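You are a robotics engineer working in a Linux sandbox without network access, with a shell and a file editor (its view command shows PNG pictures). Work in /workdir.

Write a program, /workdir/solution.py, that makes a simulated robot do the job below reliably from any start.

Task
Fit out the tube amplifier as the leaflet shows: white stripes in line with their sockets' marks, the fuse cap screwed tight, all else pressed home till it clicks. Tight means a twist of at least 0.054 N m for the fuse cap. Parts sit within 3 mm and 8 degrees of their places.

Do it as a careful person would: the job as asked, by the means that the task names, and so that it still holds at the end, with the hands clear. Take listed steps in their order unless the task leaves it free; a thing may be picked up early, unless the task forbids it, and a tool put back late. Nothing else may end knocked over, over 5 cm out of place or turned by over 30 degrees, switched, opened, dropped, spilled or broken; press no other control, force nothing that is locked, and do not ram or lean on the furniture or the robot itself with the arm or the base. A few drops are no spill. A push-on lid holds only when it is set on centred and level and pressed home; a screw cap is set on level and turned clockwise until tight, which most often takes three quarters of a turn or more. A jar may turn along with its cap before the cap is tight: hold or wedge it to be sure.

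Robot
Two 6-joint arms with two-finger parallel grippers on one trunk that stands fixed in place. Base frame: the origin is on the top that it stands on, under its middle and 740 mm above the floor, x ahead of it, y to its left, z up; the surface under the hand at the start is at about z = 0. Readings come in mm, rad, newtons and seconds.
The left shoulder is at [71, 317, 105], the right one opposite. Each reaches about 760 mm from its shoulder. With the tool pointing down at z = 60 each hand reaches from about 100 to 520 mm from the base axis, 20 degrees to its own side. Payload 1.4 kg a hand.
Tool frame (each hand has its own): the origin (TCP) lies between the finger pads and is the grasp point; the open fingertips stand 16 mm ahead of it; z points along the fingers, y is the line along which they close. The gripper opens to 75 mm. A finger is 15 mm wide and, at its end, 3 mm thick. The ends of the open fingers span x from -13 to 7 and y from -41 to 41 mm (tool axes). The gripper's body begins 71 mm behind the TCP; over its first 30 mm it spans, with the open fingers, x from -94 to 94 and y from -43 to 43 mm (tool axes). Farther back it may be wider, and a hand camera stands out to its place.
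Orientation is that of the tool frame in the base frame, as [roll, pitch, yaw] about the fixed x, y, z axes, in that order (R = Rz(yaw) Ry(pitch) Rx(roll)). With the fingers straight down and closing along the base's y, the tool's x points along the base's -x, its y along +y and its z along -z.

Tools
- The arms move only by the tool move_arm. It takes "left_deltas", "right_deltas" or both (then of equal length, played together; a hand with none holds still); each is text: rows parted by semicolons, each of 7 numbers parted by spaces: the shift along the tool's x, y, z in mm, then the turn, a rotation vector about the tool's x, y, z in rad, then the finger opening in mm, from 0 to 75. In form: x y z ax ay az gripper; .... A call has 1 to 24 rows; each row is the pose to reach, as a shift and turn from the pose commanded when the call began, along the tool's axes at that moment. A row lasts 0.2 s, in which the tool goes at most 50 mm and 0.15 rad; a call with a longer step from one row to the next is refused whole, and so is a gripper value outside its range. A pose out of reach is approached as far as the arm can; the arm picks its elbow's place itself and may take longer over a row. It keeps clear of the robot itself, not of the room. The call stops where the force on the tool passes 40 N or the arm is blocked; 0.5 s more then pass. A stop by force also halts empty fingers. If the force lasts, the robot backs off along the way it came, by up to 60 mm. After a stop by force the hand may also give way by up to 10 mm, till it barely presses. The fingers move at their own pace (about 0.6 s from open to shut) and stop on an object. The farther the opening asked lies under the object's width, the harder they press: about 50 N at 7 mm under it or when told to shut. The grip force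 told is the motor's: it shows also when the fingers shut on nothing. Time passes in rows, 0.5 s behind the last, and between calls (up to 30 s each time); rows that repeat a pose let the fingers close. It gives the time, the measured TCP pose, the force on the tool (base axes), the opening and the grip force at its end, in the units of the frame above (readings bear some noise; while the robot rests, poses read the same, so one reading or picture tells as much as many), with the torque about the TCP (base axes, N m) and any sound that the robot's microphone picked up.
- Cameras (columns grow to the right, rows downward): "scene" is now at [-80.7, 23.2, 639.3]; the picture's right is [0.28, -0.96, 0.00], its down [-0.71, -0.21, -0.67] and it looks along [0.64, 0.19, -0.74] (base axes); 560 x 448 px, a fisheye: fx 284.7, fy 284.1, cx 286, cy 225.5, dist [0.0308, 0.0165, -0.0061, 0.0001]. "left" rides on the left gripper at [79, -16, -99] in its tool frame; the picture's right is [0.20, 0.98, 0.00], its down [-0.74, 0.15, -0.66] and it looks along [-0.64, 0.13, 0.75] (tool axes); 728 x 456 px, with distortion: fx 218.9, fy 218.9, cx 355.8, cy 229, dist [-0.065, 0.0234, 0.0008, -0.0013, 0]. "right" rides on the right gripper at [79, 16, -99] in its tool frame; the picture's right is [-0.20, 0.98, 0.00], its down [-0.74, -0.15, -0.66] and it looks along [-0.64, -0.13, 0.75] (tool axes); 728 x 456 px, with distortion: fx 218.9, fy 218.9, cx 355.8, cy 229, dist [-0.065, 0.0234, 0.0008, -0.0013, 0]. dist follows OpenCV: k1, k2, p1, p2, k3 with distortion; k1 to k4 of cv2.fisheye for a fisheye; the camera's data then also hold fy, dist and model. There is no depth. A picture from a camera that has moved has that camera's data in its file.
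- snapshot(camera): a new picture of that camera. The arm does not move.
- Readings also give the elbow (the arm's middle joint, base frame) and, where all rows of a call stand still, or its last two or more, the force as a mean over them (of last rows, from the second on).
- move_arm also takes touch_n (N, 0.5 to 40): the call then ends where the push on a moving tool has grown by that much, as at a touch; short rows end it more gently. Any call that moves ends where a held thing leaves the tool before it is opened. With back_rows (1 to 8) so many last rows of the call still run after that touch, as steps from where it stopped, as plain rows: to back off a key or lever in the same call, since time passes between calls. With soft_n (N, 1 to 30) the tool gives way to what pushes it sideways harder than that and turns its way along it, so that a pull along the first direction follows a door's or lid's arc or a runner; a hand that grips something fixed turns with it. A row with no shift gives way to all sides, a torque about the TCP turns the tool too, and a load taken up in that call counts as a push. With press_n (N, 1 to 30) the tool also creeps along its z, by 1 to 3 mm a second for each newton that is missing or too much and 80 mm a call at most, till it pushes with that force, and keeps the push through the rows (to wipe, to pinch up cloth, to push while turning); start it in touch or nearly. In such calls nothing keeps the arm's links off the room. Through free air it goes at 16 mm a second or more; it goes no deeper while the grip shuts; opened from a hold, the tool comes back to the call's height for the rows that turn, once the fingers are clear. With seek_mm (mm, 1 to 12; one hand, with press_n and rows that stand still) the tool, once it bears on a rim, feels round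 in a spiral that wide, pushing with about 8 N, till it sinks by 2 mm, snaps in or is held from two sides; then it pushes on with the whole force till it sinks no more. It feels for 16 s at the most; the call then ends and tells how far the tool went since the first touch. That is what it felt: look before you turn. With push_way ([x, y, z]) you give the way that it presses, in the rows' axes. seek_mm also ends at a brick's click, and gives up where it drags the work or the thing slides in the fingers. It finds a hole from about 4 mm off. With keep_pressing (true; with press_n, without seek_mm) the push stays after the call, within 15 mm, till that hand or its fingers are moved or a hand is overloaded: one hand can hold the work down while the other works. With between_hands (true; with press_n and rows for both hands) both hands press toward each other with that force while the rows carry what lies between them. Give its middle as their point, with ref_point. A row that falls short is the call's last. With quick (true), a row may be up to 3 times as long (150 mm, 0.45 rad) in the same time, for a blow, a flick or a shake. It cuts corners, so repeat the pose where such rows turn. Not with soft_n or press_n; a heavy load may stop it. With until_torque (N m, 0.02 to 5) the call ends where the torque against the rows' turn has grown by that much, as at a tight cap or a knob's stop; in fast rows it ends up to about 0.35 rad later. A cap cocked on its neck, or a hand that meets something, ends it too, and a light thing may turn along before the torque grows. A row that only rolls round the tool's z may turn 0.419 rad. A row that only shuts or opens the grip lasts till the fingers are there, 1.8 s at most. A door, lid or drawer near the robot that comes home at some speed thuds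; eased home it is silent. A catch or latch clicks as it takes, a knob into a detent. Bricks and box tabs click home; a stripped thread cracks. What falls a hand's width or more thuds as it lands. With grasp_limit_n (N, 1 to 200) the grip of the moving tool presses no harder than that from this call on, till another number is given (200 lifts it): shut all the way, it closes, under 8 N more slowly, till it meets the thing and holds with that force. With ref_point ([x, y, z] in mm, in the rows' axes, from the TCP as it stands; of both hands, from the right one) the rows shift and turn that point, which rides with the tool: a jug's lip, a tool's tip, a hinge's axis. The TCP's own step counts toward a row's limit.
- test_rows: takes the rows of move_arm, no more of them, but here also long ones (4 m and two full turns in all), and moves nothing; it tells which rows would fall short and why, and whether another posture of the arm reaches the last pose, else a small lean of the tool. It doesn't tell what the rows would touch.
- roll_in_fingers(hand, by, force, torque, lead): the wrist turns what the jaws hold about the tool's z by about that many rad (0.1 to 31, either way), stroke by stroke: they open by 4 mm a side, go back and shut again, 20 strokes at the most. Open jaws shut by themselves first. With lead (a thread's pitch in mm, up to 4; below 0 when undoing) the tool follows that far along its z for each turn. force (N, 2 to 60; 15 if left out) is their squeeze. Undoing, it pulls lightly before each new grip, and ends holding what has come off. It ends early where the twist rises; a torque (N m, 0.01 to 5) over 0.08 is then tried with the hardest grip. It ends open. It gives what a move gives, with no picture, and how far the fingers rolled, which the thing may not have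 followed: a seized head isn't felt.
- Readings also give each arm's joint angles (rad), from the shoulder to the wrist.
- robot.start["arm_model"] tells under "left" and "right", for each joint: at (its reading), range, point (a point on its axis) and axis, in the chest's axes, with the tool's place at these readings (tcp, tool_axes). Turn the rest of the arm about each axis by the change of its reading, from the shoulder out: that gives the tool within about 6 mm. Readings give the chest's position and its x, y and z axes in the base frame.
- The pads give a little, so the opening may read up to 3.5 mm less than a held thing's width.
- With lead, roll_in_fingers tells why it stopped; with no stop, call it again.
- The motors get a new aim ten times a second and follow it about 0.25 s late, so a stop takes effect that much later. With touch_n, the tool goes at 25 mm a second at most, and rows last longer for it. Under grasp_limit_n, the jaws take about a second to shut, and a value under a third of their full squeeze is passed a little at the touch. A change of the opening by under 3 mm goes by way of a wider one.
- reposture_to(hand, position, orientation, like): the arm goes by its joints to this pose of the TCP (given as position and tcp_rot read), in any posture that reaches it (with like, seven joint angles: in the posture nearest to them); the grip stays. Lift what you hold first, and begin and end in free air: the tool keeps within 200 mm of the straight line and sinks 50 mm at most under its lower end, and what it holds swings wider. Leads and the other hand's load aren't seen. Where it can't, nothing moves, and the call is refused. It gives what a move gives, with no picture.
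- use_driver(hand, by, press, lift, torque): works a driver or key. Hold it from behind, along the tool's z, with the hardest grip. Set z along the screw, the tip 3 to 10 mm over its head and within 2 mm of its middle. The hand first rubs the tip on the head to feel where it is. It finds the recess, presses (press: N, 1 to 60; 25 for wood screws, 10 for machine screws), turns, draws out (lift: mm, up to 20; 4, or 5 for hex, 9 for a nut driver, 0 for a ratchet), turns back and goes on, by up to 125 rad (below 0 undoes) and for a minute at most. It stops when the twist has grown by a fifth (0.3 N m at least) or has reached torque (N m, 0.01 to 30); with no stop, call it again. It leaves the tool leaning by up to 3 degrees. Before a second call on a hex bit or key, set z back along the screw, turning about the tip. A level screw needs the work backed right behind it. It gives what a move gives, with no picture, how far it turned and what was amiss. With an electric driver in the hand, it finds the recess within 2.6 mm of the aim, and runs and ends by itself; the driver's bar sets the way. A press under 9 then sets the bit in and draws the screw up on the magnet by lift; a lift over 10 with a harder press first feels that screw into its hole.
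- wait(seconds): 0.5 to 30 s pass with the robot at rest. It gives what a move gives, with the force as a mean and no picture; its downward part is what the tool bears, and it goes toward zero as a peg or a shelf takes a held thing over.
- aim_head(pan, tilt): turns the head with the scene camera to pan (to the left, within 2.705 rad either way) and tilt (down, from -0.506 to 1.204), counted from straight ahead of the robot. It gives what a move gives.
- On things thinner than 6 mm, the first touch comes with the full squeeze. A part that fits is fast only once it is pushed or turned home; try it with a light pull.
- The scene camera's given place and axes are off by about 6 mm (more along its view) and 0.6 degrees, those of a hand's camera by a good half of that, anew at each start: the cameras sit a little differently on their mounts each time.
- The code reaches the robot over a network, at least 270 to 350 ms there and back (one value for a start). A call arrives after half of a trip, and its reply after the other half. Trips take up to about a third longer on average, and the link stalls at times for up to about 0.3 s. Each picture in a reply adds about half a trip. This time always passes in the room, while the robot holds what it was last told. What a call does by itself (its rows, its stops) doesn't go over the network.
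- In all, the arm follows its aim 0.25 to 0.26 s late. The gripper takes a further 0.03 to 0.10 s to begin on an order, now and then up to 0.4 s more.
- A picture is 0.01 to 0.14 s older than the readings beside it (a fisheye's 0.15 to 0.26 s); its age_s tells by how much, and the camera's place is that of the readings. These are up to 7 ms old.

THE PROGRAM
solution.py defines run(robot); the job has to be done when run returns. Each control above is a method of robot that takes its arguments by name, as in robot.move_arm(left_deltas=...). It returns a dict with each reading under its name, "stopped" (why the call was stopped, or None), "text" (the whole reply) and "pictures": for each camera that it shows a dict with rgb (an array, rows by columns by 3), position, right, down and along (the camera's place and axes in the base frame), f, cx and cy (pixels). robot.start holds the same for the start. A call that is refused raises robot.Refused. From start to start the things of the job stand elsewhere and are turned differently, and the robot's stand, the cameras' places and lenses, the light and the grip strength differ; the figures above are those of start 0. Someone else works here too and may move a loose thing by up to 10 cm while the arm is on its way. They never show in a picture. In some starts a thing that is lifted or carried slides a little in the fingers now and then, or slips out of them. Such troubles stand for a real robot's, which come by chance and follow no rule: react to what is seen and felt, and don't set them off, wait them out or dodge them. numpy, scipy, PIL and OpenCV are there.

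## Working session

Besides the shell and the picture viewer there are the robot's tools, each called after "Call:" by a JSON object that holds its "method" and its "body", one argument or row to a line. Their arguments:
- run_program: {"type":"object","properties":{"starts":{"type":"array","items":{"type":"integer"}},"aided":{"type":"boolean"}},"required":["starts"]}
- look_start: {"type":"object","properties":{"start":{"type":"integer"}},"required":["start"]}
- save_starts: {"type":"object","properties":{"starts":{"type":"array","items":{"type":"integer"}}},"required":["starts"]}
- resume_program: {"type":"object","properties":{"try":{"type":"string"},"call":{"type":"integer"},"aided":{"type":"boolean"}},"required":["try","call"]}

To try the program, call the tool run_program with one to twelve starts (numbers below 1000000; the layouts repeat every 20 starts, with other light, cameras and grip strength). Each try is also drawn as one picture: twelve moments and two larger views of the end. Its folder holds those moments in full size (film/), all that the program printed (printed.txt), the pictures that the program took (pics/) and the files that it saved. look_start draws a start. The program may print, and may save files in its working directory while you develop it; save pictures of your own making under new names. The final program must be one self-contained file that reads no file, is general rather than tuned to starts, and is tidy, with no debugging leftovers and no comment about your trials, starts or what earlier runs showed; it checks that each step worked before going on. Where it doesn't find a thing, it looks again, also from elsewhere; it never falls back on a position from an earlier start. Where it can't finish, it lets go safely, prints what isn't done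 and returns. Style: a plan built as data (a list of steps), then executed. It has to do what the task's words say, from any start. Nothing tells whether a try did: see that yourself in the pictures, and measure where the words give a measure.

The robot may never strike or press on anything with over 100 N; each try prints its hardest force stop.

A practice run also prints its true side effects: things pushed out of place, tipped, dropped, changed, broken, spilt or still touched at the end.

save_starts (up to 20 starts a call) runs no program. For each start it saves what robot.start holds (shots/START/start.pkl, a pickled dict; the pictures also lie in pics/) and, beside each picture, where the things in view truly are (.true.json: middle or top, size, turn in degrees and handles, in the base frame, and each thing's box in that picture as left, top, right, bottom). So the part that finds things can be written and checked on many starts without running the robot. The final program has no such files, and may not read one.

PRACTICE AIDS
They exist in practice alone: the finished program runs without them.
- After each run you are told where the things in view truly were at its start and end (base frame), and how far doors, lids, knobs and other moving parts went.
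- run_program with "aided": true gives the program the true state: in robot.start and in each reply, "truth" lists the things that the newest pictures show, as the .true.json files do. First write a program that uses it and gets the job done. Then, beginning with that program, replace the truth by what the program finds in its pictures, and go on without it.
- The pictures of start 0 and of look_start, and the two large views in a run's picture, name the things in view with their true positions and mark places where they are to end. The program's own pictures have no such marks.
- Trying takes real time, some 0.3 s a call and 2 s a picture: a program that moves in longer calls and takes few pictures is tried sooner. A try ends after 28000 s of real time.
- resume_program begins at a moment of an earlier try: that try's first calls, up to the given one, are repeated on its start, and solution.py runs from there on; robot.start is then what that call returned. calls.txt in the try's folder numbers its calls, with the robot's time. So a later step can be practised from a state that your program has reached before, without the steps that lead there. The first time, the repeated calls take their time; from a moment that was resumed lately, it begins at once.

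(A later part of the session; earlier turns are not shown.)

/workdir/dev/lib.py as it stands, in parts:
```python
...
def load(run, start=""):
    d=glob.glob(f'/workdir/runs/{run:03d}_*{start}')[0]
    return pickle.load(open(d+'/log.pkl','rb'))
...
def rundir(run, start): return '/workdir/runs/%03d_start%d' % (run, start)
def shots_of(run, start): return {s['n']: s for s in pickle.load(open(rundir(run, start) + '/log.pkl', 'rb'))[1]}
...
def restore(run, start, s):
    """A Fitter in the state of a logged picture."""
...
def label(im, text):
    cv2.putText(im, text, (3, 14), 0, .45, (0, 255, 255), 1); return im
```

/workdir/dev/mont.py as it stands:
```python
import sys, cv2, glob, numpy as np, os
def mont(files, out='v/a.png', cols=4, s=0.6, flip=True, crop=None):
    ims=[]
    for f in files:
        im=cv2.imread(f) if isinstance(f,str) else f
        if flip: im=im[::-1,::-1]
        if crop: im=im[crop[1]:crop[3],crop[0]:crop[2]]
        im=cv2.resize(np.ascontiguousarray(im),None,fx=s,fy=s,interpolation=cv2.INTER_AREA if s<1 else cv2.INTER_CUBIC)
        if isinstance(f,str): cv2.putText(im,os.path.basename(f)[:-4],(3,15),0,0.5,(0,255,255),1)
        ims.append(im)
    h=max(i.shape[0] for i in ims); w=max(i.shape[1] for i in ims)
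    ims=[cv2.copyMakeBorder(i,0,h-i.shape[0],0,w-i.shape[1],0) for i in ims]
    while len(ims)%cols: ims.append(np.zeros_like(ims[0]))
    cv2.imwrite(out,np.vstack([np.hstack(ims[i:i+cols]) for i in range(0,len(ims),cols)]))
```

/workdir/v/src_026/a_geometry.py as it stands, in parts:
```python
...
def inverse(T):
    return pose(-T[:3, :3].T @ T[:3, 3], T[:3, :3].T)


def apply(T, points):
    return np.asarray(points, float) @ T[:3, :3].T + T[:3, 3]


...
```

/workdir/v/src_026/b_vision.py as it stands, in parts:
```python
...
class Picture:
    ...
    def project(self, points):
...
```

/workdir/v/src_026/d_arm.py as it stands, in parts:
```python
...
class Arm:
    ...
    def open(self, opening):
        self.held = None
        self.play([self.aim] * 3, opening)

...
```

Call:
{"method": "run_program", "body": {
  "starts": [300,303,309,317],
  "aided": true
}}

```text
start 300: the program ran to its end; ended at 717 s after 333 calls; force stops 0; side effects: none; picture: runs/026_start300/film.png
truly, at the start (base frame, mm): amplifier chassis middle [326.0, 152.0, 54.0], turned -90.0 degrees; glass fuse middle [273.0, 583.0, 24.0], turned -93.0 degrees; pilot bulb middle [267.0, 463.0, 22.0], turned -93.0 degrees; fuse cap middle [270.0, 523.0, 20.0], turned -93.0 degrees; pilot dome middle [263.0, 403.0, 27.0], turned -93.0 degrees; round control knob middle [274.0, -190.0, 18.0], turned -98.0 degrees; round control knob middle [262.0, -269.0, 18.0], turned -98.0 degrees; small tube middle [342.0, 559.0, 38.0], turned -93.0 degrees; small tube middle [338.0, 489.0, 38.0], turned -93.0 degrees; small tube middle [334.0, 419.0, 38.0], turned -93.0 degrees; tube shield middle [412.0, 555.0, 38.0], turned -93.0 degrees; tube shield middle [408.0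, 485.0, 38.0], turned -93.0 degrees; tube shield middle [404.0, 415.0, 38.0], turned -93.0 degrees; rectifier tube middle [365.0, -157.0, 54.0], turned -63.0 degrees; can capacitor middle [356.0, -217.0, 54.0], turned -148.0 degrees; output tube middle [348.0, -271.0, 64.0], turned -123.0 degrees
truly, at the end (base frame, mm): amplifier chassis middle [326.0, 152.0, 54.0], turned -90.0 degrees; pilot dome middle [266.0, 405.0, 27.0], turned -94.0 degrees; round control knob middle [317.0, -22.0, 10.0], turned 63.0 degrees; round control knob middle [237.0, -21.0, 13.0], turned -13.0 degrees; small tube middle [316.0, 267.0, 76.0], turned -126.0 degrees; small tube middle [410.0, 378.0, 18.0], turned -142.0 degrees; small tube middle [347.0, 208.0, 56.0], turned 141.0 degrees; tube shield middle [276.0, 331.0, 15.0], turned 161.0 degrees; tube shield middle [453.0, 502.0, 23.0], turned -64.0 degrees; tube shield middle [417.0, 413.0, 38.0], turned -86.0 degrees; rectifier tube middle [488.0, -9.0, 16.0], turned -97.0 degrees; can capacitor middle [395.0, -255.0, 32.0], turned -133.0 degrees; output tube middle [345.0, -271.0, 64.0], turned -124.0 degrees; output tube middle [454.0, -186.0, 27.0], turned -91.0 degrees; amplifier parts board middle [352.0, -241.0, 11.0], turned -98.0 degrees; amplifier parts board middle [368.0, 487.0, 10.0], turned -93.0 degrees
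truly, parts that move: toaster browning dial turns from 0 (shut) to 250 (open) degrees: 100 at the start, 100 to 100 on the way, 100 at the end
bulb from [270. 201.  73.]: glass fuse [273 583  24] tilt 0 d 382;  [277 160  51] tilt 87 d 42
fuse from [314. 527.  87.]: output tube [ 340 -326   64] tilt 0 d 853
dome from [286. 374.  90.]:  [266 405  27] tilt 0 d 37; amplifier parts board [368 487  10] tilt 0 d 139
fuse cap from [297. 492.  96.]:  [283 509  20] tilt 0 d 22; small tube [342 559  38] tilt 0 d 80
knob 1 from [306.  69.  98.]: glass fuse [273 583  24] tilt 0 d 515;  [317 -22  10] tilt 180 d 92
knob 2 from [280.  57.  81.]:  [237 -21  13] tilt 90 d 89
small tube 1 from [327. 160. 107.]: pilot bulb [277 160  51] tilt 87 d 50;  [347 208  56] tilt 91 d 52
small tube 2 from [371. 364. 138.]:  [410 378  18] tilt 90 d 41; tube shield [420 414  38] tilt 0 d 69 heard: thud
small tube 3 from [328. 265.  76.]:  [316 267  76] tilt 0 d 12
shield 1 from [441. 409.  92.]:  [417 413  38] tilt 0 d 24; output tube [ 340 -326   64] tilt 0 d 742
shield 2 from [429. 418. 152.]: glass fuse [273 583  24] tilt 0 d 227;  [453 502  23] tilt 90 d 87 heard: thud
shield 3 from [396. 341. 133.]:  [276 331  15] tilt 90 d 121; output tube [ 340 -326   64] tilt 0 d 670
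rectifier from [425.  66. 124.]:  [488  -9  16] tilt 92 d 98; amplifier parts board [368 487  10] tilt 0 d 425
capacitor from [ 388. -177.  146.]:  [ 395 -255   32] tilt 99 d 78 heard: thud
output tube 1 from [ 384. -138.  174.]:  [ 454 -186   27] tilt 86 d 85; toaster browning dial [130 832  38] tilt None d 1003 heard: thud
output tube 2 from [ 341. -283.   92.]:  [ 345 -271   64] tilt 0 d 13
ended at 333 716.0

start 303: the program ran to its end; ended at 687 s after 321 calls; force stops 0; side effects: none; picture: runs/026_start303/film.png
truly, at the start (base frame, mm): amplifier chassis middle [374.0, 175.0, 54.0], turned -77.0 degrees; glass fuse middle [269.0, 581.0, 24.0], turned -92.0 degrees; fuse cap middle [267.0, 521.0, 20.0], turned -92.0 degrees; pilot dome middle [263.0, 401.0, 27.0], turned -92.0 degrees; round control knob middle [269.0, -191.0, 18.0], turned -89.0 degrees; round control knob middle [270.0, -271.0, 18.0], turned -89.0 degrees; small tube middle [338.0, 559.0, 38.0], turned -92.0 degrees; small tube middle [336.0, 489.0, 38.0], turned -92.0 degrees; small tube middle [334.0, 419.0, 38.0], turned -92.0 degrees; tube shield middle [408.0, 557.0, 38.0], turned -92.0 degrees; tube shield middle [406.0, 487.0, 38.0], turned -92.0 degrees; tube shield middle [404.0, 417.0, 38.0], turned -92.0 degrees; rectifier tube middle [354.0, -145.0, 54.0], turned -54.0 degrees; can capacitor middle [354.0, -205.0, 54.0], turned -139.0 degrees; output tube middle [355.0, -260.0, 64.0], turned -114.0 degrees; output tube middle [355.0, -315.0, 64.0], turned -29.0 degrees
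truly, at the end (base frame, mm): amplifier chassis middle [374.0, 175.0, 54.0], turned -77.0 degrees; fuse cap middle [268.0, 522.0, 20.0], turned -92.0 degrees; pilot dome middle [267.0, 403.0, 27.0], turned -92.0 degrees; round control knob middle [269.0, -190.0, 18.0], turned -89.0 degrees; round control knob middle [351.0, 35.0, 56.0], turned -115.0 degrees; small tube middle [353.0, 311.0, 74.0], turned -124.0 degrees; small tube middle [336.0, 489.0, 38.0], turned -92.0 degrees; small tube middle [362.0, 183.0, 76.0], turned -117.0 degrees; tube shield middle [360.0, 330.0, 15.0], turned -77.0 degrees; tube shield middle [405.0, 380.0, 22.0], turned -87.0 degrees; tube shield middle [481.0, 379.0, 22.0], turned 118.0 degrees; rectifier tube middle [356.0, 8.0, 16.0], turned 110.0 degrees; can capacitor middle [426.0, -3.0, 18.0], turned -162.0 degrees; output tube middle [352.0, -260.0, 64.0], turned -114.0 degrees; output tube middle [290.0, -307.0, 27.0], turned -85.0 degrees; amplifier parts board middle [355.0, -230.0, 11.0], turned -89.0 degrees
bulb from [294. 419. 102.]:  [287 478  13] tilt 87 d 59
fuse from [265. 585.  82.]: not seen
dome from [259. 403.  90.]:  [267 403  27] tilt 0 d 8
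fuse cap from [262. 525.  91.]: not seen
knob 1 from [ 264. -195.   85.]: output tube [ 355 -315   64] tilt 0 d 150
knob 2 from [329.  84. 107.]:  [351  35  56] tilt 0 d 54; amplifier parts board [366 488  10] tilt 0 d 406 heard: thud
small tube 1 from [359. 185.  79.]: glass fuse [269 581  24] tilt 0 d 407; pilot bulb [287 478  13] tilt 87 d 302;  [362 183  76] tilt 0 d 3
small tube 2 from [332. 500.  92.]: not seen
small tube 3 from [335. 287. 136.]:  [353 311  74] tilt 0 d 30 heard: thud
shield 1 from [403. 365. 149.]:  [448 441  23] tilt 90 d 88 heard: thud
shield 2 from [377. 291. 152.]:  [408 381  23] tilt 90 d 95 heard: thud
shield 3 from [396. 390. 157.]:  [360 330  15] tilt 90 d 70;  [405 380  22] tilt 90 d 13;  [481 379  22] tilt 90 d 86 heard: thud
rectifier from [413. -36. 141.]:  [409 -13  16] tilt 92 d 23 heard: thud
capacitor from [444.  16. 146.]: rectifier tube [356   8  16] tilt 92 d 88;  [426  -3  18] tilt 90 d 26 heard: thud
output tube 1 from [ 372. -313.  165.]:  [ 290 -307   27] tilt 88 d 82; amplifier parts board [366 488  10] tilt 0 d 801
output tube 2 from [ 354. -257.  103.]:  [ 352 -260   64] tilt 0 d 4
ended at 321 686.2

start 309: the program ran to its end; ended at 730 s after 330 calls; force stops 0; side effects: none; picture: runs/026_start309/film.png
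truly, at the start (base frame, mm): amplifier chassis middle [309.0, 174.0, 54.0], turned -107.0 degrees; glass fuse middle [208.0, 575.0, 24.0], turned -90.0 degrees; pilot bulb middle [209.0, 455.0, 22.0], turned -90.0 degrees; fuse cap middle [209.0, 515.0, 20.0], turned -90.0 degrees; pilot dome middle [210.0, 395.0, 27.0], turned -90.0 degrees; round control knob middle [226.0, -178.0, 18.0], turned -96.0 degrees; round control knob middle [217.0, -258.0, 18.0], turned -96.0 degrees; small tube middle [278.0, 556.0, 38.0], turned -90.0 degrees; small tube middle [279.0, 486.0, 38.0], turned -90.0 degrees; small tube middle [280.0, 416.0, 38.0], turned -90.0 degrees; tube shield middle [348.0, 557.0, 38.0], turned -90.0 degrees; tube shield middle [349.0, 487.0, 38.0], turned -90.0 degrees; tube shield middle [350.0, 417.0, 38.0], turned -90.0 degrees; rectifier tube middle [315.0, -142.0, 54.0], turned -61.0 degrees; can capacitor middle [309.0, -202.0, 54.0], turned -146.0 degrees; output tube middle [303.0, -257.0, 64.0], turned -121.0 degrees
truly, at the end (base frame, mm): amplifier chassis middle [309.0, 174.0, 54.0], turned -107.0 degrees; pilot dome middle [236.0, 338.0, 12.0], turned 178.0 degrees; round control knob middle [230.0, -181.0, 18.0], turned -96.0 degrees; round control knob middle [232.0, -239.0, 18.0], turned -96.0 degrees; small tube middle [370.0, 342.0, 10.0], turned -142.0 degrees; small tube middle [320.0, 544.0, 18.0], turned -122.0 degrees; small tube middle [280.0, 417.0, 38.0], turned -90.0 degrees; tube shield middle [318.0, 349.0, 19.0], turned -86.0 degrees; tube shield middle [351.0, 476.0, 38.0], turned -116.0 degrees; tube shield middle [351.0, 279.0, 88.0], turned -108.0 degrees; rectifier tube middle [316.0, -145.0, 54.0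], turned -61.0 degrees; can capacitor middle [383.0, -107.0, 24.0], turned 167.0 degrees; output tube middle [406.0, -204.0, 27.0], turned -98.0 degrees; output tube middle [68.0, 2.0, 19.0], turned 22.0 degrees; amplifier parts board middle [306.0, -227.0, 11.0], turned -96.0 degrees; amplifier parts board middle [309.0, 486.0, 10.0], turned -90.0 degrees
truly, parts that move: toaster browning dial turns from 0 (shut) to 250 (open) degrees: 100 at the start, 100 to 100 on the way, 100 at the end
bulb from [194. 458.  90.]: glass fuse [208 575  24] tilt 0 d 118
fuse from [278. 316.  83.]:  [337 350   3] tilt 90 d 68; small tube [279 556  38] tilt 0 d 240
dome from [232. 345.  91.]: pilot bulb [209 456  22] tilt 0 d 113;  [236 338  12] tilt 91 d 8
fuse cap from [192. 517.  94.]: small tube [279 556  38] tilt 0 d 95
knob 1 from [ 245. -142.  102.]:  [ 230 -181   18] tilt 0 d 42; output tube [ 297 -311   64] tilt 0 d 177; amplifier parts board [309 486  10] tilt 0 d 631; amplifier parts board [ 306 -227   11] tilt 0 d 105; toaster browning dial [ 80 832  38] tilt None d 988
knob 2 from [ 248. -199.  111.]:  [ 232 -239   18] tilt 0 d 43
small tube 1 from [280. 390. 106.]: glass fuse [337 350   3] tilt 90 d 70; pilot bulb [209 456  22] tilt 0 d 97; fuse cap [209 517  20] tilt 0 d 145;  [279 556  38] tilt 0 d 166
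small tube 2 from [264. 487.  93.]:  [320 545  18] tilt 90 d 80
small tube 3 from [329. 316. 106.]:  [368 342  10] tilt 90 d 47; output tube [ 297 -311   64] tilt 0 d 628; amplifier parts board [309 486  10] tilt 0 d 171 heard: thud
shield 1 from [313. 221. 119.]: glass fuse [339 350   3] tilt 90 d 131; pilot bulb [209 456  22] tilt 0 d 257;  [351 279  88] tilt 13 d 69
shield 2 from [342. 457. 119.]: output tube [ 297 -311   64] tilt 0 d 770 heard: thud
shield 3 from [324. 289. 116.]:  [318 349  19] tilt 99 d 60;  [351 476  38] tilt 0 d 189; amplifier parts board [309 486  10] tilt 0 d 197; amplifier parts board [ 306 -227   11] tilt 0 d 516
rectifier from [ 303. -155.  104.]:  [ 316 -145   54] tilt 0 d 16
capacitor from [ 350. -113.  129.]:  [ 383 -107   24] tilt 100 d 33
output tube 1 from [255.  78. 109.]:  [68  2 19] tilt 86 d 202
output tube 2 from [ 337. -167.  164.]:  [ 406 -204   27] tilt 86 d 78 heard: thud
ended at 330 729.0

start 317: the program ran to its end; ended at 725 s after 330 calls; force stops 0; side effects: none; picture: runs/026_start317/film.png
truly, at the start (base frame, mm): amplifier chassis middle [301.0, 163.0, 54.0], turned -114.0 degrees; glass fuse middle [202.0, 574.0, 24.0], turned -87.0 degrees; pilot bulb middle [209.0, 454.0, 22.0], turned -87.0 degrees; fuse cap middle [206.0, 514.0, 20.0], turned -87.0 degrees; pilot dome middle [212.0, 394.0, 27.0], turned -87.0 degrees; round control knob middle [216.0, -217.0, 18.0], turned -91.0 degrees; round control knob middle [214.0, -297.0, 18.0], turned -91.0 degrees; small tube middle [273.0, 558.0, 38.0], turned -87.0 degrees; small tube middle [277.0, 488.0, 38.0], turned -87.0 degrees; small tube middle [281.0, 418.0, 38.0], turned -87.0 degrees; tube shield middle [343.0,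 562.0, 38.0], turned -87.0 degrees; tube shield middle [347.0, 492.0, 38.0], turned -87.0 degrees; tube shield middle [351.0, 422.0, 38.0], turned -87.0 degrees; rectifier tube middle [302.0, -174.0, 54.0], turned -56.0 degrees; can capacitor middle [301.0, -234.0, 54.0], turned -141.0 degrees; output tube middle [299.0, -289.0, 64.0], turned -117.0 degrees
truly, at the end (base frame, mm): amplifier chassis middle [301.0, 163.0, 54.0], turned -114.0 degrees; glass fuse middle [314.0, 335.0, 3.0], turned 134.0 degrees; pilot bulb middle [274.0, 290.0, 51.0], turned -176.0 degrees; fuse cap middle [246.0, 467.0, 20.0], turned -93.0 degrees; pilot dome middle [213.0, 396.0, 27.0], turned -87.0 degrees; round control knob middle [293.0, -24.0, 10.0], turned -73.0 degrees; round control knob middle [286.0, -200.0, 31.0], turned -96.0 degrees; small tube middle [282.0, 530.0, 26.0], turned 180.0 degrees; small tube middle [237.0, 515.0, 20.0], turned 123.0 degrees; small tube middle [318.0, 288.0, 74.0], turned -114.0 degrees; tube shield middle [343.0, 562.0, 38.0], turned -87.0 degrees; tube shield middle [410.0, 310.0, 15.0], turned -151.0 degrees; tube shield middle [401.0, 366.0, 21.0], turned 171.0 degrees; rectifier tube middle [463.0, 49.0, 16.0], turned 176.0 degrees; can capacitor middle [399.0, 109.0, 18.0], turned 134.0 degrees; output tube middle [384.0, -46.0, 19.0], turned -179.0 degrees
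truly, parts that move: toaster browning dial turns from 0 (shut) to 250 (open) degrees: 100 at the start, 100 to 100 on the way, 100 at the end
bulb from [267. 230. 102.]: glass fuse [202 574  24] tilt 0 d 350;  [274 290  51] tilt 87 d 60
fuse from [295. 289.  82.]:  [314 335   3] tilt 90 d 50; small tube [273 558  38] tilt 0 d 270 heard: thud
dome from [218. 396.  90.]: pilot bulb [274 290  51] tilt 87 d 120
fuse cap from [280. 421.  94.]:  [250 471  20] tilt 0 d 58; small tube [277 488  38] tilt 0 d 67; amplifier parts board [307 490  10] tilt 0 d 74
knob 1 from [293.  24. 136.]:  [293 -24  10] tilt 0 d 48; amplifier parts board [ 300 -259   11] tilt 0 d 283; toaster browning dial [ 80 832  38] tilt None d 835 heard: thud
knob 2 from [ 296. -163.  156.]:  [ 286 -199   31] tilt 0 d 37 heard: thud
small tube 1 from [321. 235. 106.]: glass fuse [314 335   3] tilt 90 d 100; pilot bulb [274 290  51] tilt 87 d 73;  [273 558  38] tilt 0 d 327;  [277 488  38] tilt 0 d 257;  [318 288  74] tilt 0 d 53
small tube 2 from [288. 486. 106.]: fuse cap [246 467  20] tilt 0 d 46;  [242 519  22] tilt 103 d 57
small tube 3 from [283. 558. 106.]:  [282 530  26] tilt 90 d 28;  [237 515  20] tilt 96 d 63; output tube [ 298 -344   64] tilt 0 d 902
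shield 1 from [361. 418. 118.]: glass fuse [314 335   3] tilt 90 d 96;  [355 425  38] tilt 0 d 9
shield 2 from [360. 287.  95.]:  [410 310  15] tilt 90 d 55;  [401 366  21] tilt 102 d 89; output tube [ 298 -344   64] tilt 0 d 634
shield 3 from [376. 505.  48.]: not seen
rectifier from [373. 140. 106.]:  [454  56  16] tilt 92 d 117; amplifier parts board [307 490  10] tilt 0 d 356
capacitor from [347.  96. 108.]: rectifier tube [463  49  16] tilt 92 d 125;  [399 109  18] tilt 90 d 54
output tube 1 from [ 311. -360.  145.]: glass fuse [314 335   3] tilt 90 d 695;  [ 249 -341   30] tilt 102 d 65; amplifier parts board [ 300 -259   11] tilt 0 d 102
output tube 2 from [358. -52. 161.]:  [384 -46  19] tilt 86 d 26 heard: thud
ended at 330 723.9
```

```bash
cd /workdir; export OMP_NUM_THREADS=1; cat > dev/t_drop0.py <<'EOF'
exec(open('dev/lib.py').read())
ims = []
for start in (300, 303, 309, 317):
    S = shots_of(26, start)
    for d in pickle.load(open(rundir(26, start) + '/drops.pkl', 'rb')):
        m = [t for t in d['mine'] if t['tilt'] > 30]
        if not m or not d['shots']: continue
        s = S[d['shots'][0]]; F, arm, p = restore(26, start, s); c = p.project(apply(inverse(arm.tool @ arm.mount), m[0]['centre'])).astype(int)
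        im = cv2.copyMakeBorder(p.rgb[..., ::-1], 100, 100, 100, 100, 0); c = c.clip(0, (727, 455)) + 100
        ims.append(label(cv2.resize(np.ascontiguousarray(im[c[1] - 70:c[1] + 70, c[0] - 80:c[0] + 80][::-1, ::-1]), None, fx=1.5, fy=1.5, interpolation=cv2.INTER_CUBIC), '%d %s' % (start, d['name'])))
print(len(ims), m); mont(ims, 'v/a.png', cols=7, s=1, flip=False)
EOF
python3 dev/t_drop0.py 2>&1 | head
```

```text
34 [{'name': 'output tube', 'centre': [384.0, -46.0, 19.0], 'size': [39.0, 39.0, 108.0], 'yaw': -179.0, 'tilt': 86, 'foot_top_z': [-7.0, 45.0]}]
```

View /workdir/v/a.png

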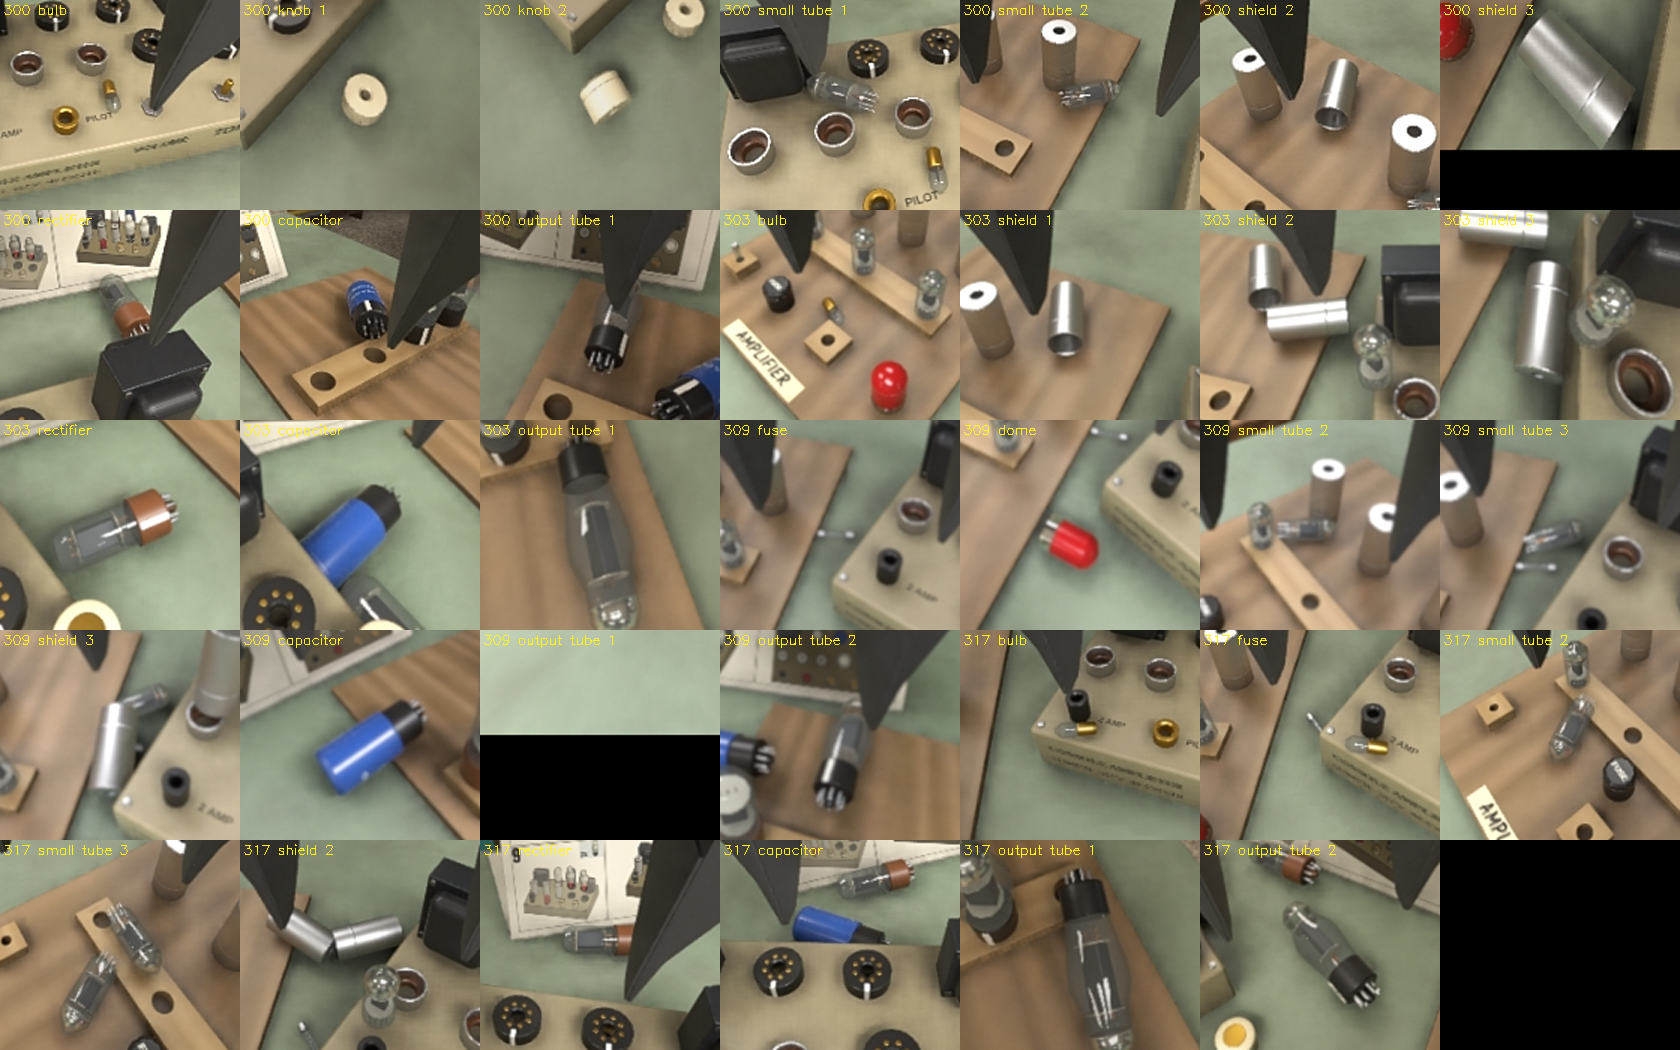

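```bash
cd /workdir && cat dev/final.sh && dev/final.sh && wc -l solution.py src/*.py && ls v | head -50
```

```text
#!/bin/bash
cd /workdir; cat dev/head.txt src/[a-y]_*.py > solution.py; python3 -m py_compile solution.py && awk 'length > 120 {print FILENAME": "FNR}' solution.py; wc -l solution.py; md5sum solution.py
1672 solution.py
8a0754ff270650e8c99b66d684411519  solution.py
  1672 solution.py
   197 src/a_geometry.py
   240 src/b_vision.py
   266 src/c_kit.py
   257 src/d_arm.py
   292 src/e_cell.py
   388 src/f_work.py
    24 src/g_run.py
  3336 total
a.png
b.png
held.pkl
k0.pkl
k1.pkl
p0.txt
p1.txt
r0.pkl
r1.pkl
slide0.pkl
slide1.pkl
solution_024.py
src_019
src_023
src_026
src_pre20
stripes2.png
```

```bash
cd /workdir && cat dev/head.txt src/a_geometry.py src/b_vision.py
```

```text
"""Fits out the tube amplifier: sixteen parts go from two trays into the chassis, in the leaflet's order.

The chassis, the trays and the parts are found by fitting models of their edges to the cameras' pictures. As the
arms' readings are off by millimetres and degrees, each hand steers by what its own camera sees. A part counts as
fitted when it has clicked (the cap: when it is tight) and a picture then shows it in its socket.

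Lengths are in mm, angles in rad. PLAN, at the end, lists the steps.
"""
import cv2
import numpy as np
from scipy.spatial.transform import Rotation

cv2.setNumThreads(1)
UP = np.array([0., 0., 1.])


# ---------------------------------------------------------------- poses (4 x 4, mm)

def turn(vector):
    return cv2.Rodrigues(np.asarray(vector, float))[0]


def turn_vector(matrix):
    return Rotation.from_matrix(matrix[:3, :3]).as_rotvec()


def pose(place=(0, 0, 0), axes=None):
    result = np.eye(4)
    result[:3, 3] = place
    if axes is not None:
        result[:3, :3] = axes
    return result


def flat_pose(x, y, z=0., yaw=0.):
    return pose((x, y, z), turn((0, 0, yaw)))


def inverse(T):
    return pose(-T[:3, :3].T @ T[:3, 3], T[:3, :3].T)


def apply(T, points):
    return np.asarray(points, float) @ T[:3, :3].T + T[:3, 3]


def nudge(step):
    """The pose for a small step: a shift (mm) and a turn (rad)."""
    return pose(step[:3], turn(step[3:]))


def step_of(T):
    return np.r_[T[:3, 3], turn_vector(T)]


def yaw_of(T):
    return np.arctan2(T[1, 0] - T[0, 1], T[0, 0] + T[1, 1])


def tilt_of(T):
    return np.arccos(np.clip(T[2, 2], -1, 1))


def wrap(angle):
    return (angle + np.pi) % (2 * np.pi) - np.pi


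def unit(v):
    return v / (np.linalg.norm(v, axis=-1, keepdims=True) + 1e-12)


def spread(mm, degrees):
    """Standard deviations of a step, from numbers or triples."""
    return np.r_[np.broadcast_to(mm, 3), np.radians(np.broadcast_to(degrees, 3))]


# ---------------------------------------------------------------- solids

class Round:
    """A body of revolution about an upright axis.

    profile: (radius, height) from bottom to top; rings: circles that show as edges;
    ridges: circles that show as thin bright lines; clear: it hides nothing (glass).
    """

    def __init__(self, profile, rings=(), ridges=(), at=(0, 0), clear=False, sides=True):
        self.profile = np.array(profile, float)
        self.circles = [(r, z, 0) for r, z in rings] + [(r, z, 1) for r, z in ridges]
        self.at = np.array([at[0], at[1], 0.])
        self.clear, self.sides = clear, sides

    def edges(self, eye, gap):
        """Points, tangents and kinds of the edges seen from eye."""
        eye, out, last = eye - self.at, [np.zeros((0, 7))], None

        def arc(r, z, first, span, count, kind=0):
            a = first + span * (np.arange(count) + .5) / max(count, 1)
            c, s = np.cos(a), np.sin(a)
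            out.append(np.c_[r * c, r * s, z + 0 * a, -s, c, 0 * a, kind + 0 * a])

        for r, z, kind in self.circles:
            arc(r, z, 0, 2 * np.pi, max(10, int(6.3 * round(r) / gap)), kind)
        far, towards = np.hypot(eye[0], eye[1]) + 1e-9, np.arctan2(eye[1], eye[0])
        for (r0, z0), (r1, z1) in zip(self.profile, self.profile[1:] if self.sides else []):
            slope = (r1 - r0) / max(z1 - z0, .01)
            limb = np.arccos(np.clip((r0 + slope * (eye[2] - z0)) / far, -1, 1))
            count = int(round(np.hypot(r1 - r0, z1 - z0)) / gap) if 0 < limb < np.pi else 0
            t = (np.arange(count) + .5) / max(count, 1)
            for side in (-1, 1):
                r, c, s = r0 + t * (r1 - r0), np.cos(towards + side * limb), np.sin(towards + side * limb)
                way = np.tile(unit(np.array([slope * c, slope * s, 1])), (count, 1))
                out.append(np.c_[r * c, r * s, z0 + t * (z1 - z0), way, 0 * t])
                if last is not None and limb > last:
                    arc(r0, z0, towards + side * last, side * (limb - last), int(r0 * (limb - last) / gap))
            last = limb
        out = np.vstack(out)
        out[:, :3] += self.at
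        return out

    def hides(self, eye, points, margin):
        """Which points lie behind this solid, made larger by margin."""
        eye, d = eye - self.at, eye - points
        p = points - self.at
        hidden = np.zeros(len(p), bool)
        dz = np.where(np.abs(d[:, 2]) < 1e-6, 1e-6, d[:, 2])
        for (r0, z0), (r1, z1) in zip(self.profile, self.profile[1:]):
            if z1 - z0 < .5:
                continue
            k = (r1 - r0) / (z1 - z0)
            ta, tb = (z0 - margin - p[:, 2]) / dz, (z1 + margin - p[:, 2]) / dz
            lo, hi = np.maximum(np.minimum(ta, tb), 0), np.minimum(np.maximum(ta, tb), 1)
            r = r0 + margin + k * (p[:, 2] - z0)
            a = d[:, 0] ** 2 + d[:, 1] ** 2 - (k * dz) ** 2
            b = p[:, 0] * d[:, 0] + p[:, 1] * d[:, 1] - r * k * dz
            c = p[:, 0] ** 2 + p[:, 1] ** 2 - r ** 2
            for t in (lo, hi, np.clip(-b / np.where(a > 1e-9, a, 1e-9), lo, hi)):
                hidden |= (lo < hi) & (a * t * t + 2 * b * t + c < 0)
        return hidden

    def distance(self, points):
        """How far points lie outside the cylinder that holds this solid."""
        p = points - self.at
        side = np.hypot(p[..., 0], p[..., 1]) - self.profile[:, 0].max()
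        ends = np.maximum(self.profile[0, 1] - p[..., 2], p[..., 2] - self.profile[-1, 1])
        return np.hypot(np.maximum(side, 0), np.maximum(ends, 0)) + np.minimum(np.maximum(side, ends), 0)


class Block:
    """An upright box; shows names the edges to use: t(op), b(ottom), u(pright)."""

    clear = False

    def __init__(self, xs, ys, zs, shows='tu'):
        self.lo, self.hi = np.array([xs, ys, zs], float).T
        self.shows = shows

    def edges(self, eye, gap):
        out, ends = [np.zeros((0, 7))], (self.lo, self.hi)
        for axis in range(3):
            i, j = [k for k in range(3) if k != axis]
            count = int(round(self.hi[axis] - self.lo[axis]) / (1.5 * gap))
            for a in (0, 1):
                for b in (0, 1):
                    if count and ('u' if axis == 2 else 'bt'[b]) in self.shows:
                        rows = np.zeros((count, 7))
                        t = (np.arange(count) + .5) / count
                        rows[:, axis] = self.lo[axis] + t * (self.hi[axis] - self.lo[axis])
                        rows[:, i], rows[:, j], rows[:, 3 + axis] = ends[a][i], ends[b][j], 1
                        out.append(rows)
        return np.vstack(out)

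    def hides(self, eye, points, margin):
        d = eye - points
        d = np.where(np.abs(d) < 1e-6, 1e-6, d)
        ta, tb = (self.lo - margin - points) / d, (self.hi + margin - points) / d
        return np.maximum(np.minimum(ta, tb).max(1), 0) < np.minimum(np.maximum(ta, tb).min(1), 1)

    def distance(self, points):
        d = np.maximum(self.lo - points, points - self.hi)
        return np.linalg.norm(np.maximum(d, 0), axis=-1) + np.minimum(d.max(-1), 0)


def seen_edges(shown, blockers, eye, gap=2., around=()):
    """The edges of the shown (pose, solids) pairs, as rows of point, tangent and kind.

    Left out is what they themselves or the things around hide, and what lies behind or close beside a blocker.
    """
    rows = []
    for T, solids in shown:
        local_eye = apply(inverse(T), eye)
        e = np.vstack([s.edges(local_eye, gap) for s in solids])
        rows.append(np.c_[apply(T, e[:, :3]), e[:, 3:6] @ T[:3, :3].T, e[:, 6]])
    rows = np.vstack(rows)
    for pairs, margin in ((shown, -.25), (around, -.25), (blockers, 1.5)):
        for T, solids in pairs:
            back = inverse(T)
            local_eye, points = apply(back, eye), apply(back, rows[:, :3])
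            hidden = np.zeros(len(rows), bool)
            for s in solids:
                if margin > 0 or not s.clear:
                    hidden |= s.hides(local_eye, points, margin)
            rows = rows[~hidden]
    return rows


# ---------------------------------------------------------------- pictures

class Picture:
    """A picture with its lens; all points are in the camera's frame."""

    WAYS = 8

    def __init__(self, data):
        self.rgb = data['rgb']
        self.height, self.width = self.rgb.shape[:2]
        self.focal = np.array([data['f'], data.get('fy', data['f'])])
        self.centre = np.array([data['cx'], data['cy']])
        self.dist = np.array(data['dist'], float)
        self.fisheye = data['model'] == 'fisheye'
        u, _, vt = np.linalg.svd(np.array([data['right'], data['down'], data['along']]).T)
        self.told = pose(data['position'], u @ vt)
        self.smooth = cv2.GaussianBlur(self.rgb.astype(np.float32), (0, 0), .7)
        self.slopes = [cv2.Sobel(self.smooth, cv2.CV_32F, a, 1 - a) for a in (1, 0)]
        strong = np.percentile(np.linalg.norm(np.dstack(self.slopes), axis=2), 98) / 8
        self.faint = np.clip(strong / 8, 4, 7)      # the strength of an edge that is half trusted; less if blurred
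        self.covered = np.zeros((self.height, self.width), np.uint8)
        self.edge_distances = None

    def project(self, points):
        xy = points[..., :2] / np.maximum(points[..., 2:], 1.)
        k, r2 = self.dist, np.minimum((xy ** 2).sum(-1, keepdims=True), 400 if self.fisheye else 6)
        if self.fisheye:
            r = np.sqrt(r2) + 1e-9
            t = np.arctan(r)
            bent = xy * t * (1 + k[0] * t ** 2 + k[1] * t ** 4 + k[2] * t ** 6 + k[3] * t ** 8) / r
        else:
            skew = k[[3, 2]]
            bent = xy * (1 + k[0] * r2 + k[1] * r2 ** 2 + k[4] * r2 ** 3 + 2 * xy @ skew[:, None]) + r2 * skew
        return bent * self.focal + self.centre

    def rays(self, pixels):
        matrix = np.array([[self.focal[0], 0, self.centre[0]], [0, self.focal[1], self.centre[1]], [0, 0, 1]])
        pixels = np.asarray(pixels, float).reshape(-1, 1, 2)
        if self.fisheye:
            xy = cv2.fisheye.undistortPoints(pixels, matrix, self.dist)
        else:
            xy = cv2.undistortPointsIter(pixels, matrix, self.dist, None, None, (3, 40, 1e-9))
        return unit(np.c_[xy.reshape(-1, 2), np.ones(len(xy))])

    def cover(self, points, margin):
        """Marks the hull of these points as hidden."""
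        t = np.linspace(0, 1, 5)[:, None, None, None]
        between = (points[:, None] * t + points[None] * (1 - t)).reshape(-1, 3)
        hull = cv2.convexHull(self.project(between).round().astype(np.int32))
        cv2.fillConvexPoly(self.covered, hull, 1)
        cv2.polylines(self.covered, [hull], True, 1, 2 * margin + 1)

    def open_at(self, pixels, border=5):
        u, v = np.rint(pixels).astype(int).T
        inside = (u >= border) & (u < self.width - border) & (v >= border) & (v < self.height - border)
        return inside & (self.covered[v.clip(0, self.height - 1), u.clip(0, self.width - 1)] == 0)

    def colours(self, pixels):
        pixels = np.asarray(pixels, np.float32)
        grid = pixels.reshape(-1, pixels.shape[-2], 2)
        found = cv2.remap(self.smooth, grid[..., 0], grid[..., 1], cv2.INTER_CUBIC, borderMode=cv2.BORDER_REPLICATE)
        return found.reshape(pixels.shape[:-1] + (3,))

    def nearness(self, sigma):
        """For each edge direction, a map that is high near such an edge and about nought in clutter."""
        if self.edge_distances is None:
            gx, gy = self.slopes
            best = np.argmax(gx ** 2 + gy ** 2, axis=2)[..., None]
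            gx, gy = (np.take_along_axis(g, best, 2)[..., 0] for g in (gx, gy))
            edge = cv2.Canny(gx.astype(np.int16), gy.astype(np.int16), 18, 36, L2gradient=True) > 0
            way = np.arctan2(gy, gx) * self.WAYS / np.pi
            self.edge_distances = []
            for k in range(self.WAYS):
                alike = np.abs((way - k + self.WAYS / 2) % self.WAYS - self.WAYS / 2) < .9
                self.edge_distances.append(cv2.distanceTransform(np.uint8(~(edge & alike)), cv2.DIST_L2, 3))
        maps = []
        for distance in self.edge_distances:
            near = np.exp(-.5 * (distance / sigma) ** 2)
            near -= .7 * cv2.blur(near, (int(8 * sigma) + 13,) * 2)
            near[self.covered > 0] = .1
            near[[0, -1]], near[:, [0, -1]] = .1, .1
            maps.append(near)
        return np.array(maps)

    def peaks(self, pixels, normals, kinds, reach):
        """Offsets and strengths of the three best edges (or bright lines) across each point."""
        s = np.arange(-reach - 1.5, reach + 1.6, .5)
        along = normals[:, ::-1] * (1, -1)
        line = pixels[:, None] + s[None, :, None] * normals[:, None]
        colour = sum(self.colours(line + t * along[:, None]) for t in (-1, 0, 1)) / 3
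        slope = np.linalg.norm(colour[:, 3:-1] - colour[:, 1:-3], axis=2)
        ridge = np.maximum((2 * colour[:, 2:-2] - colour[:, 4:] - colour[:, :-4]).sum(2), 0)
        value = np.where(kinds[:, None] > 0, ridge, slope)
        left, mid, right = value[:, :-2], value[:, 1:-1], value[:, 2:]
        offsets = s[3:-3] + .25 * (left - right) / np.minimum(left - 2 * mid + right, -1e-6)
        strength = np.where((mid >= left) & (mid > right), mid, 0)
        order = np.argsort(-strength, axis=1)[:, :3]
        strength = np.take_along_axis(strength, order, 1)
        return np.where(strength > 0, np.take_along_axis(offsets, order, 1), 99.), strength


class Outline:
    """Edges of a model in a picture; the model's pose in the camera is view."""

    def __init__(self, picture, view, rows, masked=True):
        self.picture, self.view = picture, view
        points = apply(view, rows[:, :3])
        keep = points[:, 2] > 25
        if masked:
            keep &= picture.open_at(picture.project(points))
        self.rows = rows[keep]
        self.place(view)

    def place(self, view):
        """Works out pixels, normals, and how the pixels move with a step of the model."""
        self.view, project, p = view, self.picture.project, self.rows[:, :3]
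        self.pixels = project(apply(view, p))
        slopes = np.stack([project(apply(view, p + .1 * e)) - self.pixels for e in np.eye(3)], 2) / .1
        self.normals = unit(np.einsum('nij,nj->ni', slopes, self.rows[:, 3:6]))[:, ::-1] * (1, -1)
        self.moves = np.concatenate([slopes, np.cross(p[:, None], slopes)], 2)

    def scores(self, steps, maps, most=400):
        """How well the edges lie on the picture's after each of these steps."""
        pick = np.unique(np.linspace(0, len(self.rows) - 1, min(most, len(self.rows))).astype(int))
        ways = np.rint(np.arctan2(self.normals[pick, 1], self.normals[pick, 0]) * len(maps) / np.pi)
        at = self.pixels[pick].ravel() + steps @ self.moves[pick].reshape(-1, 6).T
        u = np.rint(at[:, 0::2]).astype(int).clip(0, maps.shape[2] - 1)
        v = np.rint(at[:, 1::2]).astype(int).clip(0, maps.shape[1] - 1)
        return maps[ways.astype(int) % len(maps), v, u].mean(1)

    def match(self, reach):
        """Finds the picture's edges near the model's; returns them as offsets along the normals."""
        offsets, strength = self.picture.peaks(self.pixels, self.normals, self.rows[:, 6], reach)
        trust = strength ** 2 / (strength ** 2 + self.picture.faint ** 2) * (strength / (strength[:, :1] + 1e-6))
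        return offsets, trust


def weigh(offsets, trust, sigma):
    """Chooses each point's likeliest edge: its offset and its weight."""
    weight = trust * np.exp(-.5 * (offsets / sigma) ** 2)
    best = np.argmax(weight, axis=1)[:, None]
    return np.take_along_axis(offsets, best, 1)[:, 0], np.take_along_axis(weight, best, 1)[:, 0]


def search(picture, view, edges_at, root, sigmas=(6., 3.5, 2.), count=2500):
    """Looks for the best pose among view @ nudge(root @ z), z standard normal."""
    rng = np.random.default_rng(0)
    outline = Outline(picture, view, edges_at(view))
    if len(outline.rows) < 12:
        return view
    z = rng.standard_normal((2 * count, root.shape[1]))
    z[0] = 0
    moves = (outline.moves @ root).reshape(-1, root.shape[1])
    shape = np.linalg.inv(np.linalg.cholesky(2 * moves.T @ moves / len(moves) + 4 * np.eye(root.shape[1])))
    for sigma in sigmas:
        maps = picture.nearness(sigma)
        for jitter in (1.2, .6, .3):
            value = outline.scores(z @ root.T, maps) - .002 * (z ** 2).sum(1)
            best = z[np.argsort(-value)[:count // 40]]
            z = np.repeat(best, 20, axis=0)
            z = np.vstack([best, z + jitter * sigma * rng.standard_normal(z.shape) @ shape])
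    return view @ nudge(root @ best[0])


def flat_poses(places, z=0.):
    """A stack of level poses from rows of x, y and yaw."""
    T = np.tile(np.eye(4), (len(places), 1, 1))
    T[:, :3, :3] = Rotation.from_rotvec(places[:, 2:] * UP).as_matrix()
    T[:, :2, 3], T[:, 2, 3] = places[:, :2], z
    return T


def sweep(picture, views, rows, maps, most=160):
    """How well a model's edges lie on the picture's, for each of many poses of the model in the camera."""
    rows = rows[np.unique(np.linspace(0, len(rows) - 1, min(most, len(rows))).astype(int))].astype(np.float32)
    scores = []
    for chunk in np.array_split(views.astype(np.float32), len(views) // 1000 + 1):
        axes = chunk[:, :3, :3].transpose(0, 2, 1)
        points = rows[:, :3] @ axes + chunk[:, None, :3, 3]
        pixels = picture.project(points)
        along = picture.project(points + rows[:, 3:6] @ axes) - pixels
        ways = np.rint(np.arctan2(along[..., 0], -along[..., 1]) * len(maps) / np.pi).astype(int) % len(maps)
        u, v = np.rint(pixels.clip(0, (picture.width - 1, picture.height - 1))).astype(int).transpose(2, 0, 1)
        scores.append(maps[ways, v, u].mean(1))
    return np.concatenate(scores)


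def best_places(places, scores, count, apart):
    """The count best places (rows of x, y, ...) that lie at least apart from each other."""
    chosen, scores = [], scores.copy()
    while len(chosen) < count and scores.max() > -1:
        chosen.append(places[np.argmax(scores)])
        scores[np.linalg.norm(places[:, :2] - chosen[-1][:2], axis=1) < apart] = -1
    return chosen


def grid(*ranges):
    """All combinations of values from (first, last, step) ranges."""
    axes = np.meshgrid(*[np.arange(a, b + step / 2, step) for a, b, step in ranges], indexing='ij')
    return np.stack(axes, -1).reshape(-1, len(ranges))


class Fit:
    """A model's pose in the camera, refined from start, with prior view @ nudge(root @ z) for z standard normal."""

    NOISE = 1.

    def __init__(self, picture, view, edges_at, root, start=None, sigmas=(2.5, 1.5, 1., .7), masked=True):
        self.view = view if start is None else start
        self.support, self.count, self.root = 0., 0, root
        z = np.linalg.lstsq(root, step_of(inverse(view) @ self.view), rcond=None)[0]
        outline = None
        for stage, sigma in enumerate(sigmas):
            if outline is None or stage == len(sigmas) - 2:
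                outline = Outline(picture, self.view, edges_at(self.view), masked)
            if len(outline.rows) < 6:
                return
            outline.place(self.view)
            offsets, trust = outline.match(2 * sigma + 1.5)
            slopes = np.einsum('ni,nij->nj', outline.normals, outline.moves) @ root / self.NOISE
            change = np.zeros(len(z))
            for _ in range(5):
                moved = slopes @ change * self.NOISE
                offset, weight = weigh(offsets - moved[:, None], trust, sigma)
                normal = slopes.T @ (slopes * weight[:, None]) + np.eye(len(z))
                change = np.linalg.solve(normal, slopes.T @ (weight * (offset + moved)) / self.NOISE - z)
            z = z + change
            self.view = self.view @ nudge(root @ change)
        self.root = root @ np.linalg.cholesky(np.linalg.inv(normal))
        self.outline, self.weight, self.offset = outline, weight, offset
        self.support, self.count, self.surprise = weight.mean(), len(weight), np.linalg.norm(z)


def carried(T, root):
    """Re-expresses steps taken in frame T as steps of the frame that T is given in."""
    R, p = T[:3, :3], T[:3, 3]
    turns = R @ root[3:]
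    return np.vstack([R @ root[:3] + np.cross(p, turns.T).T, turns])
```

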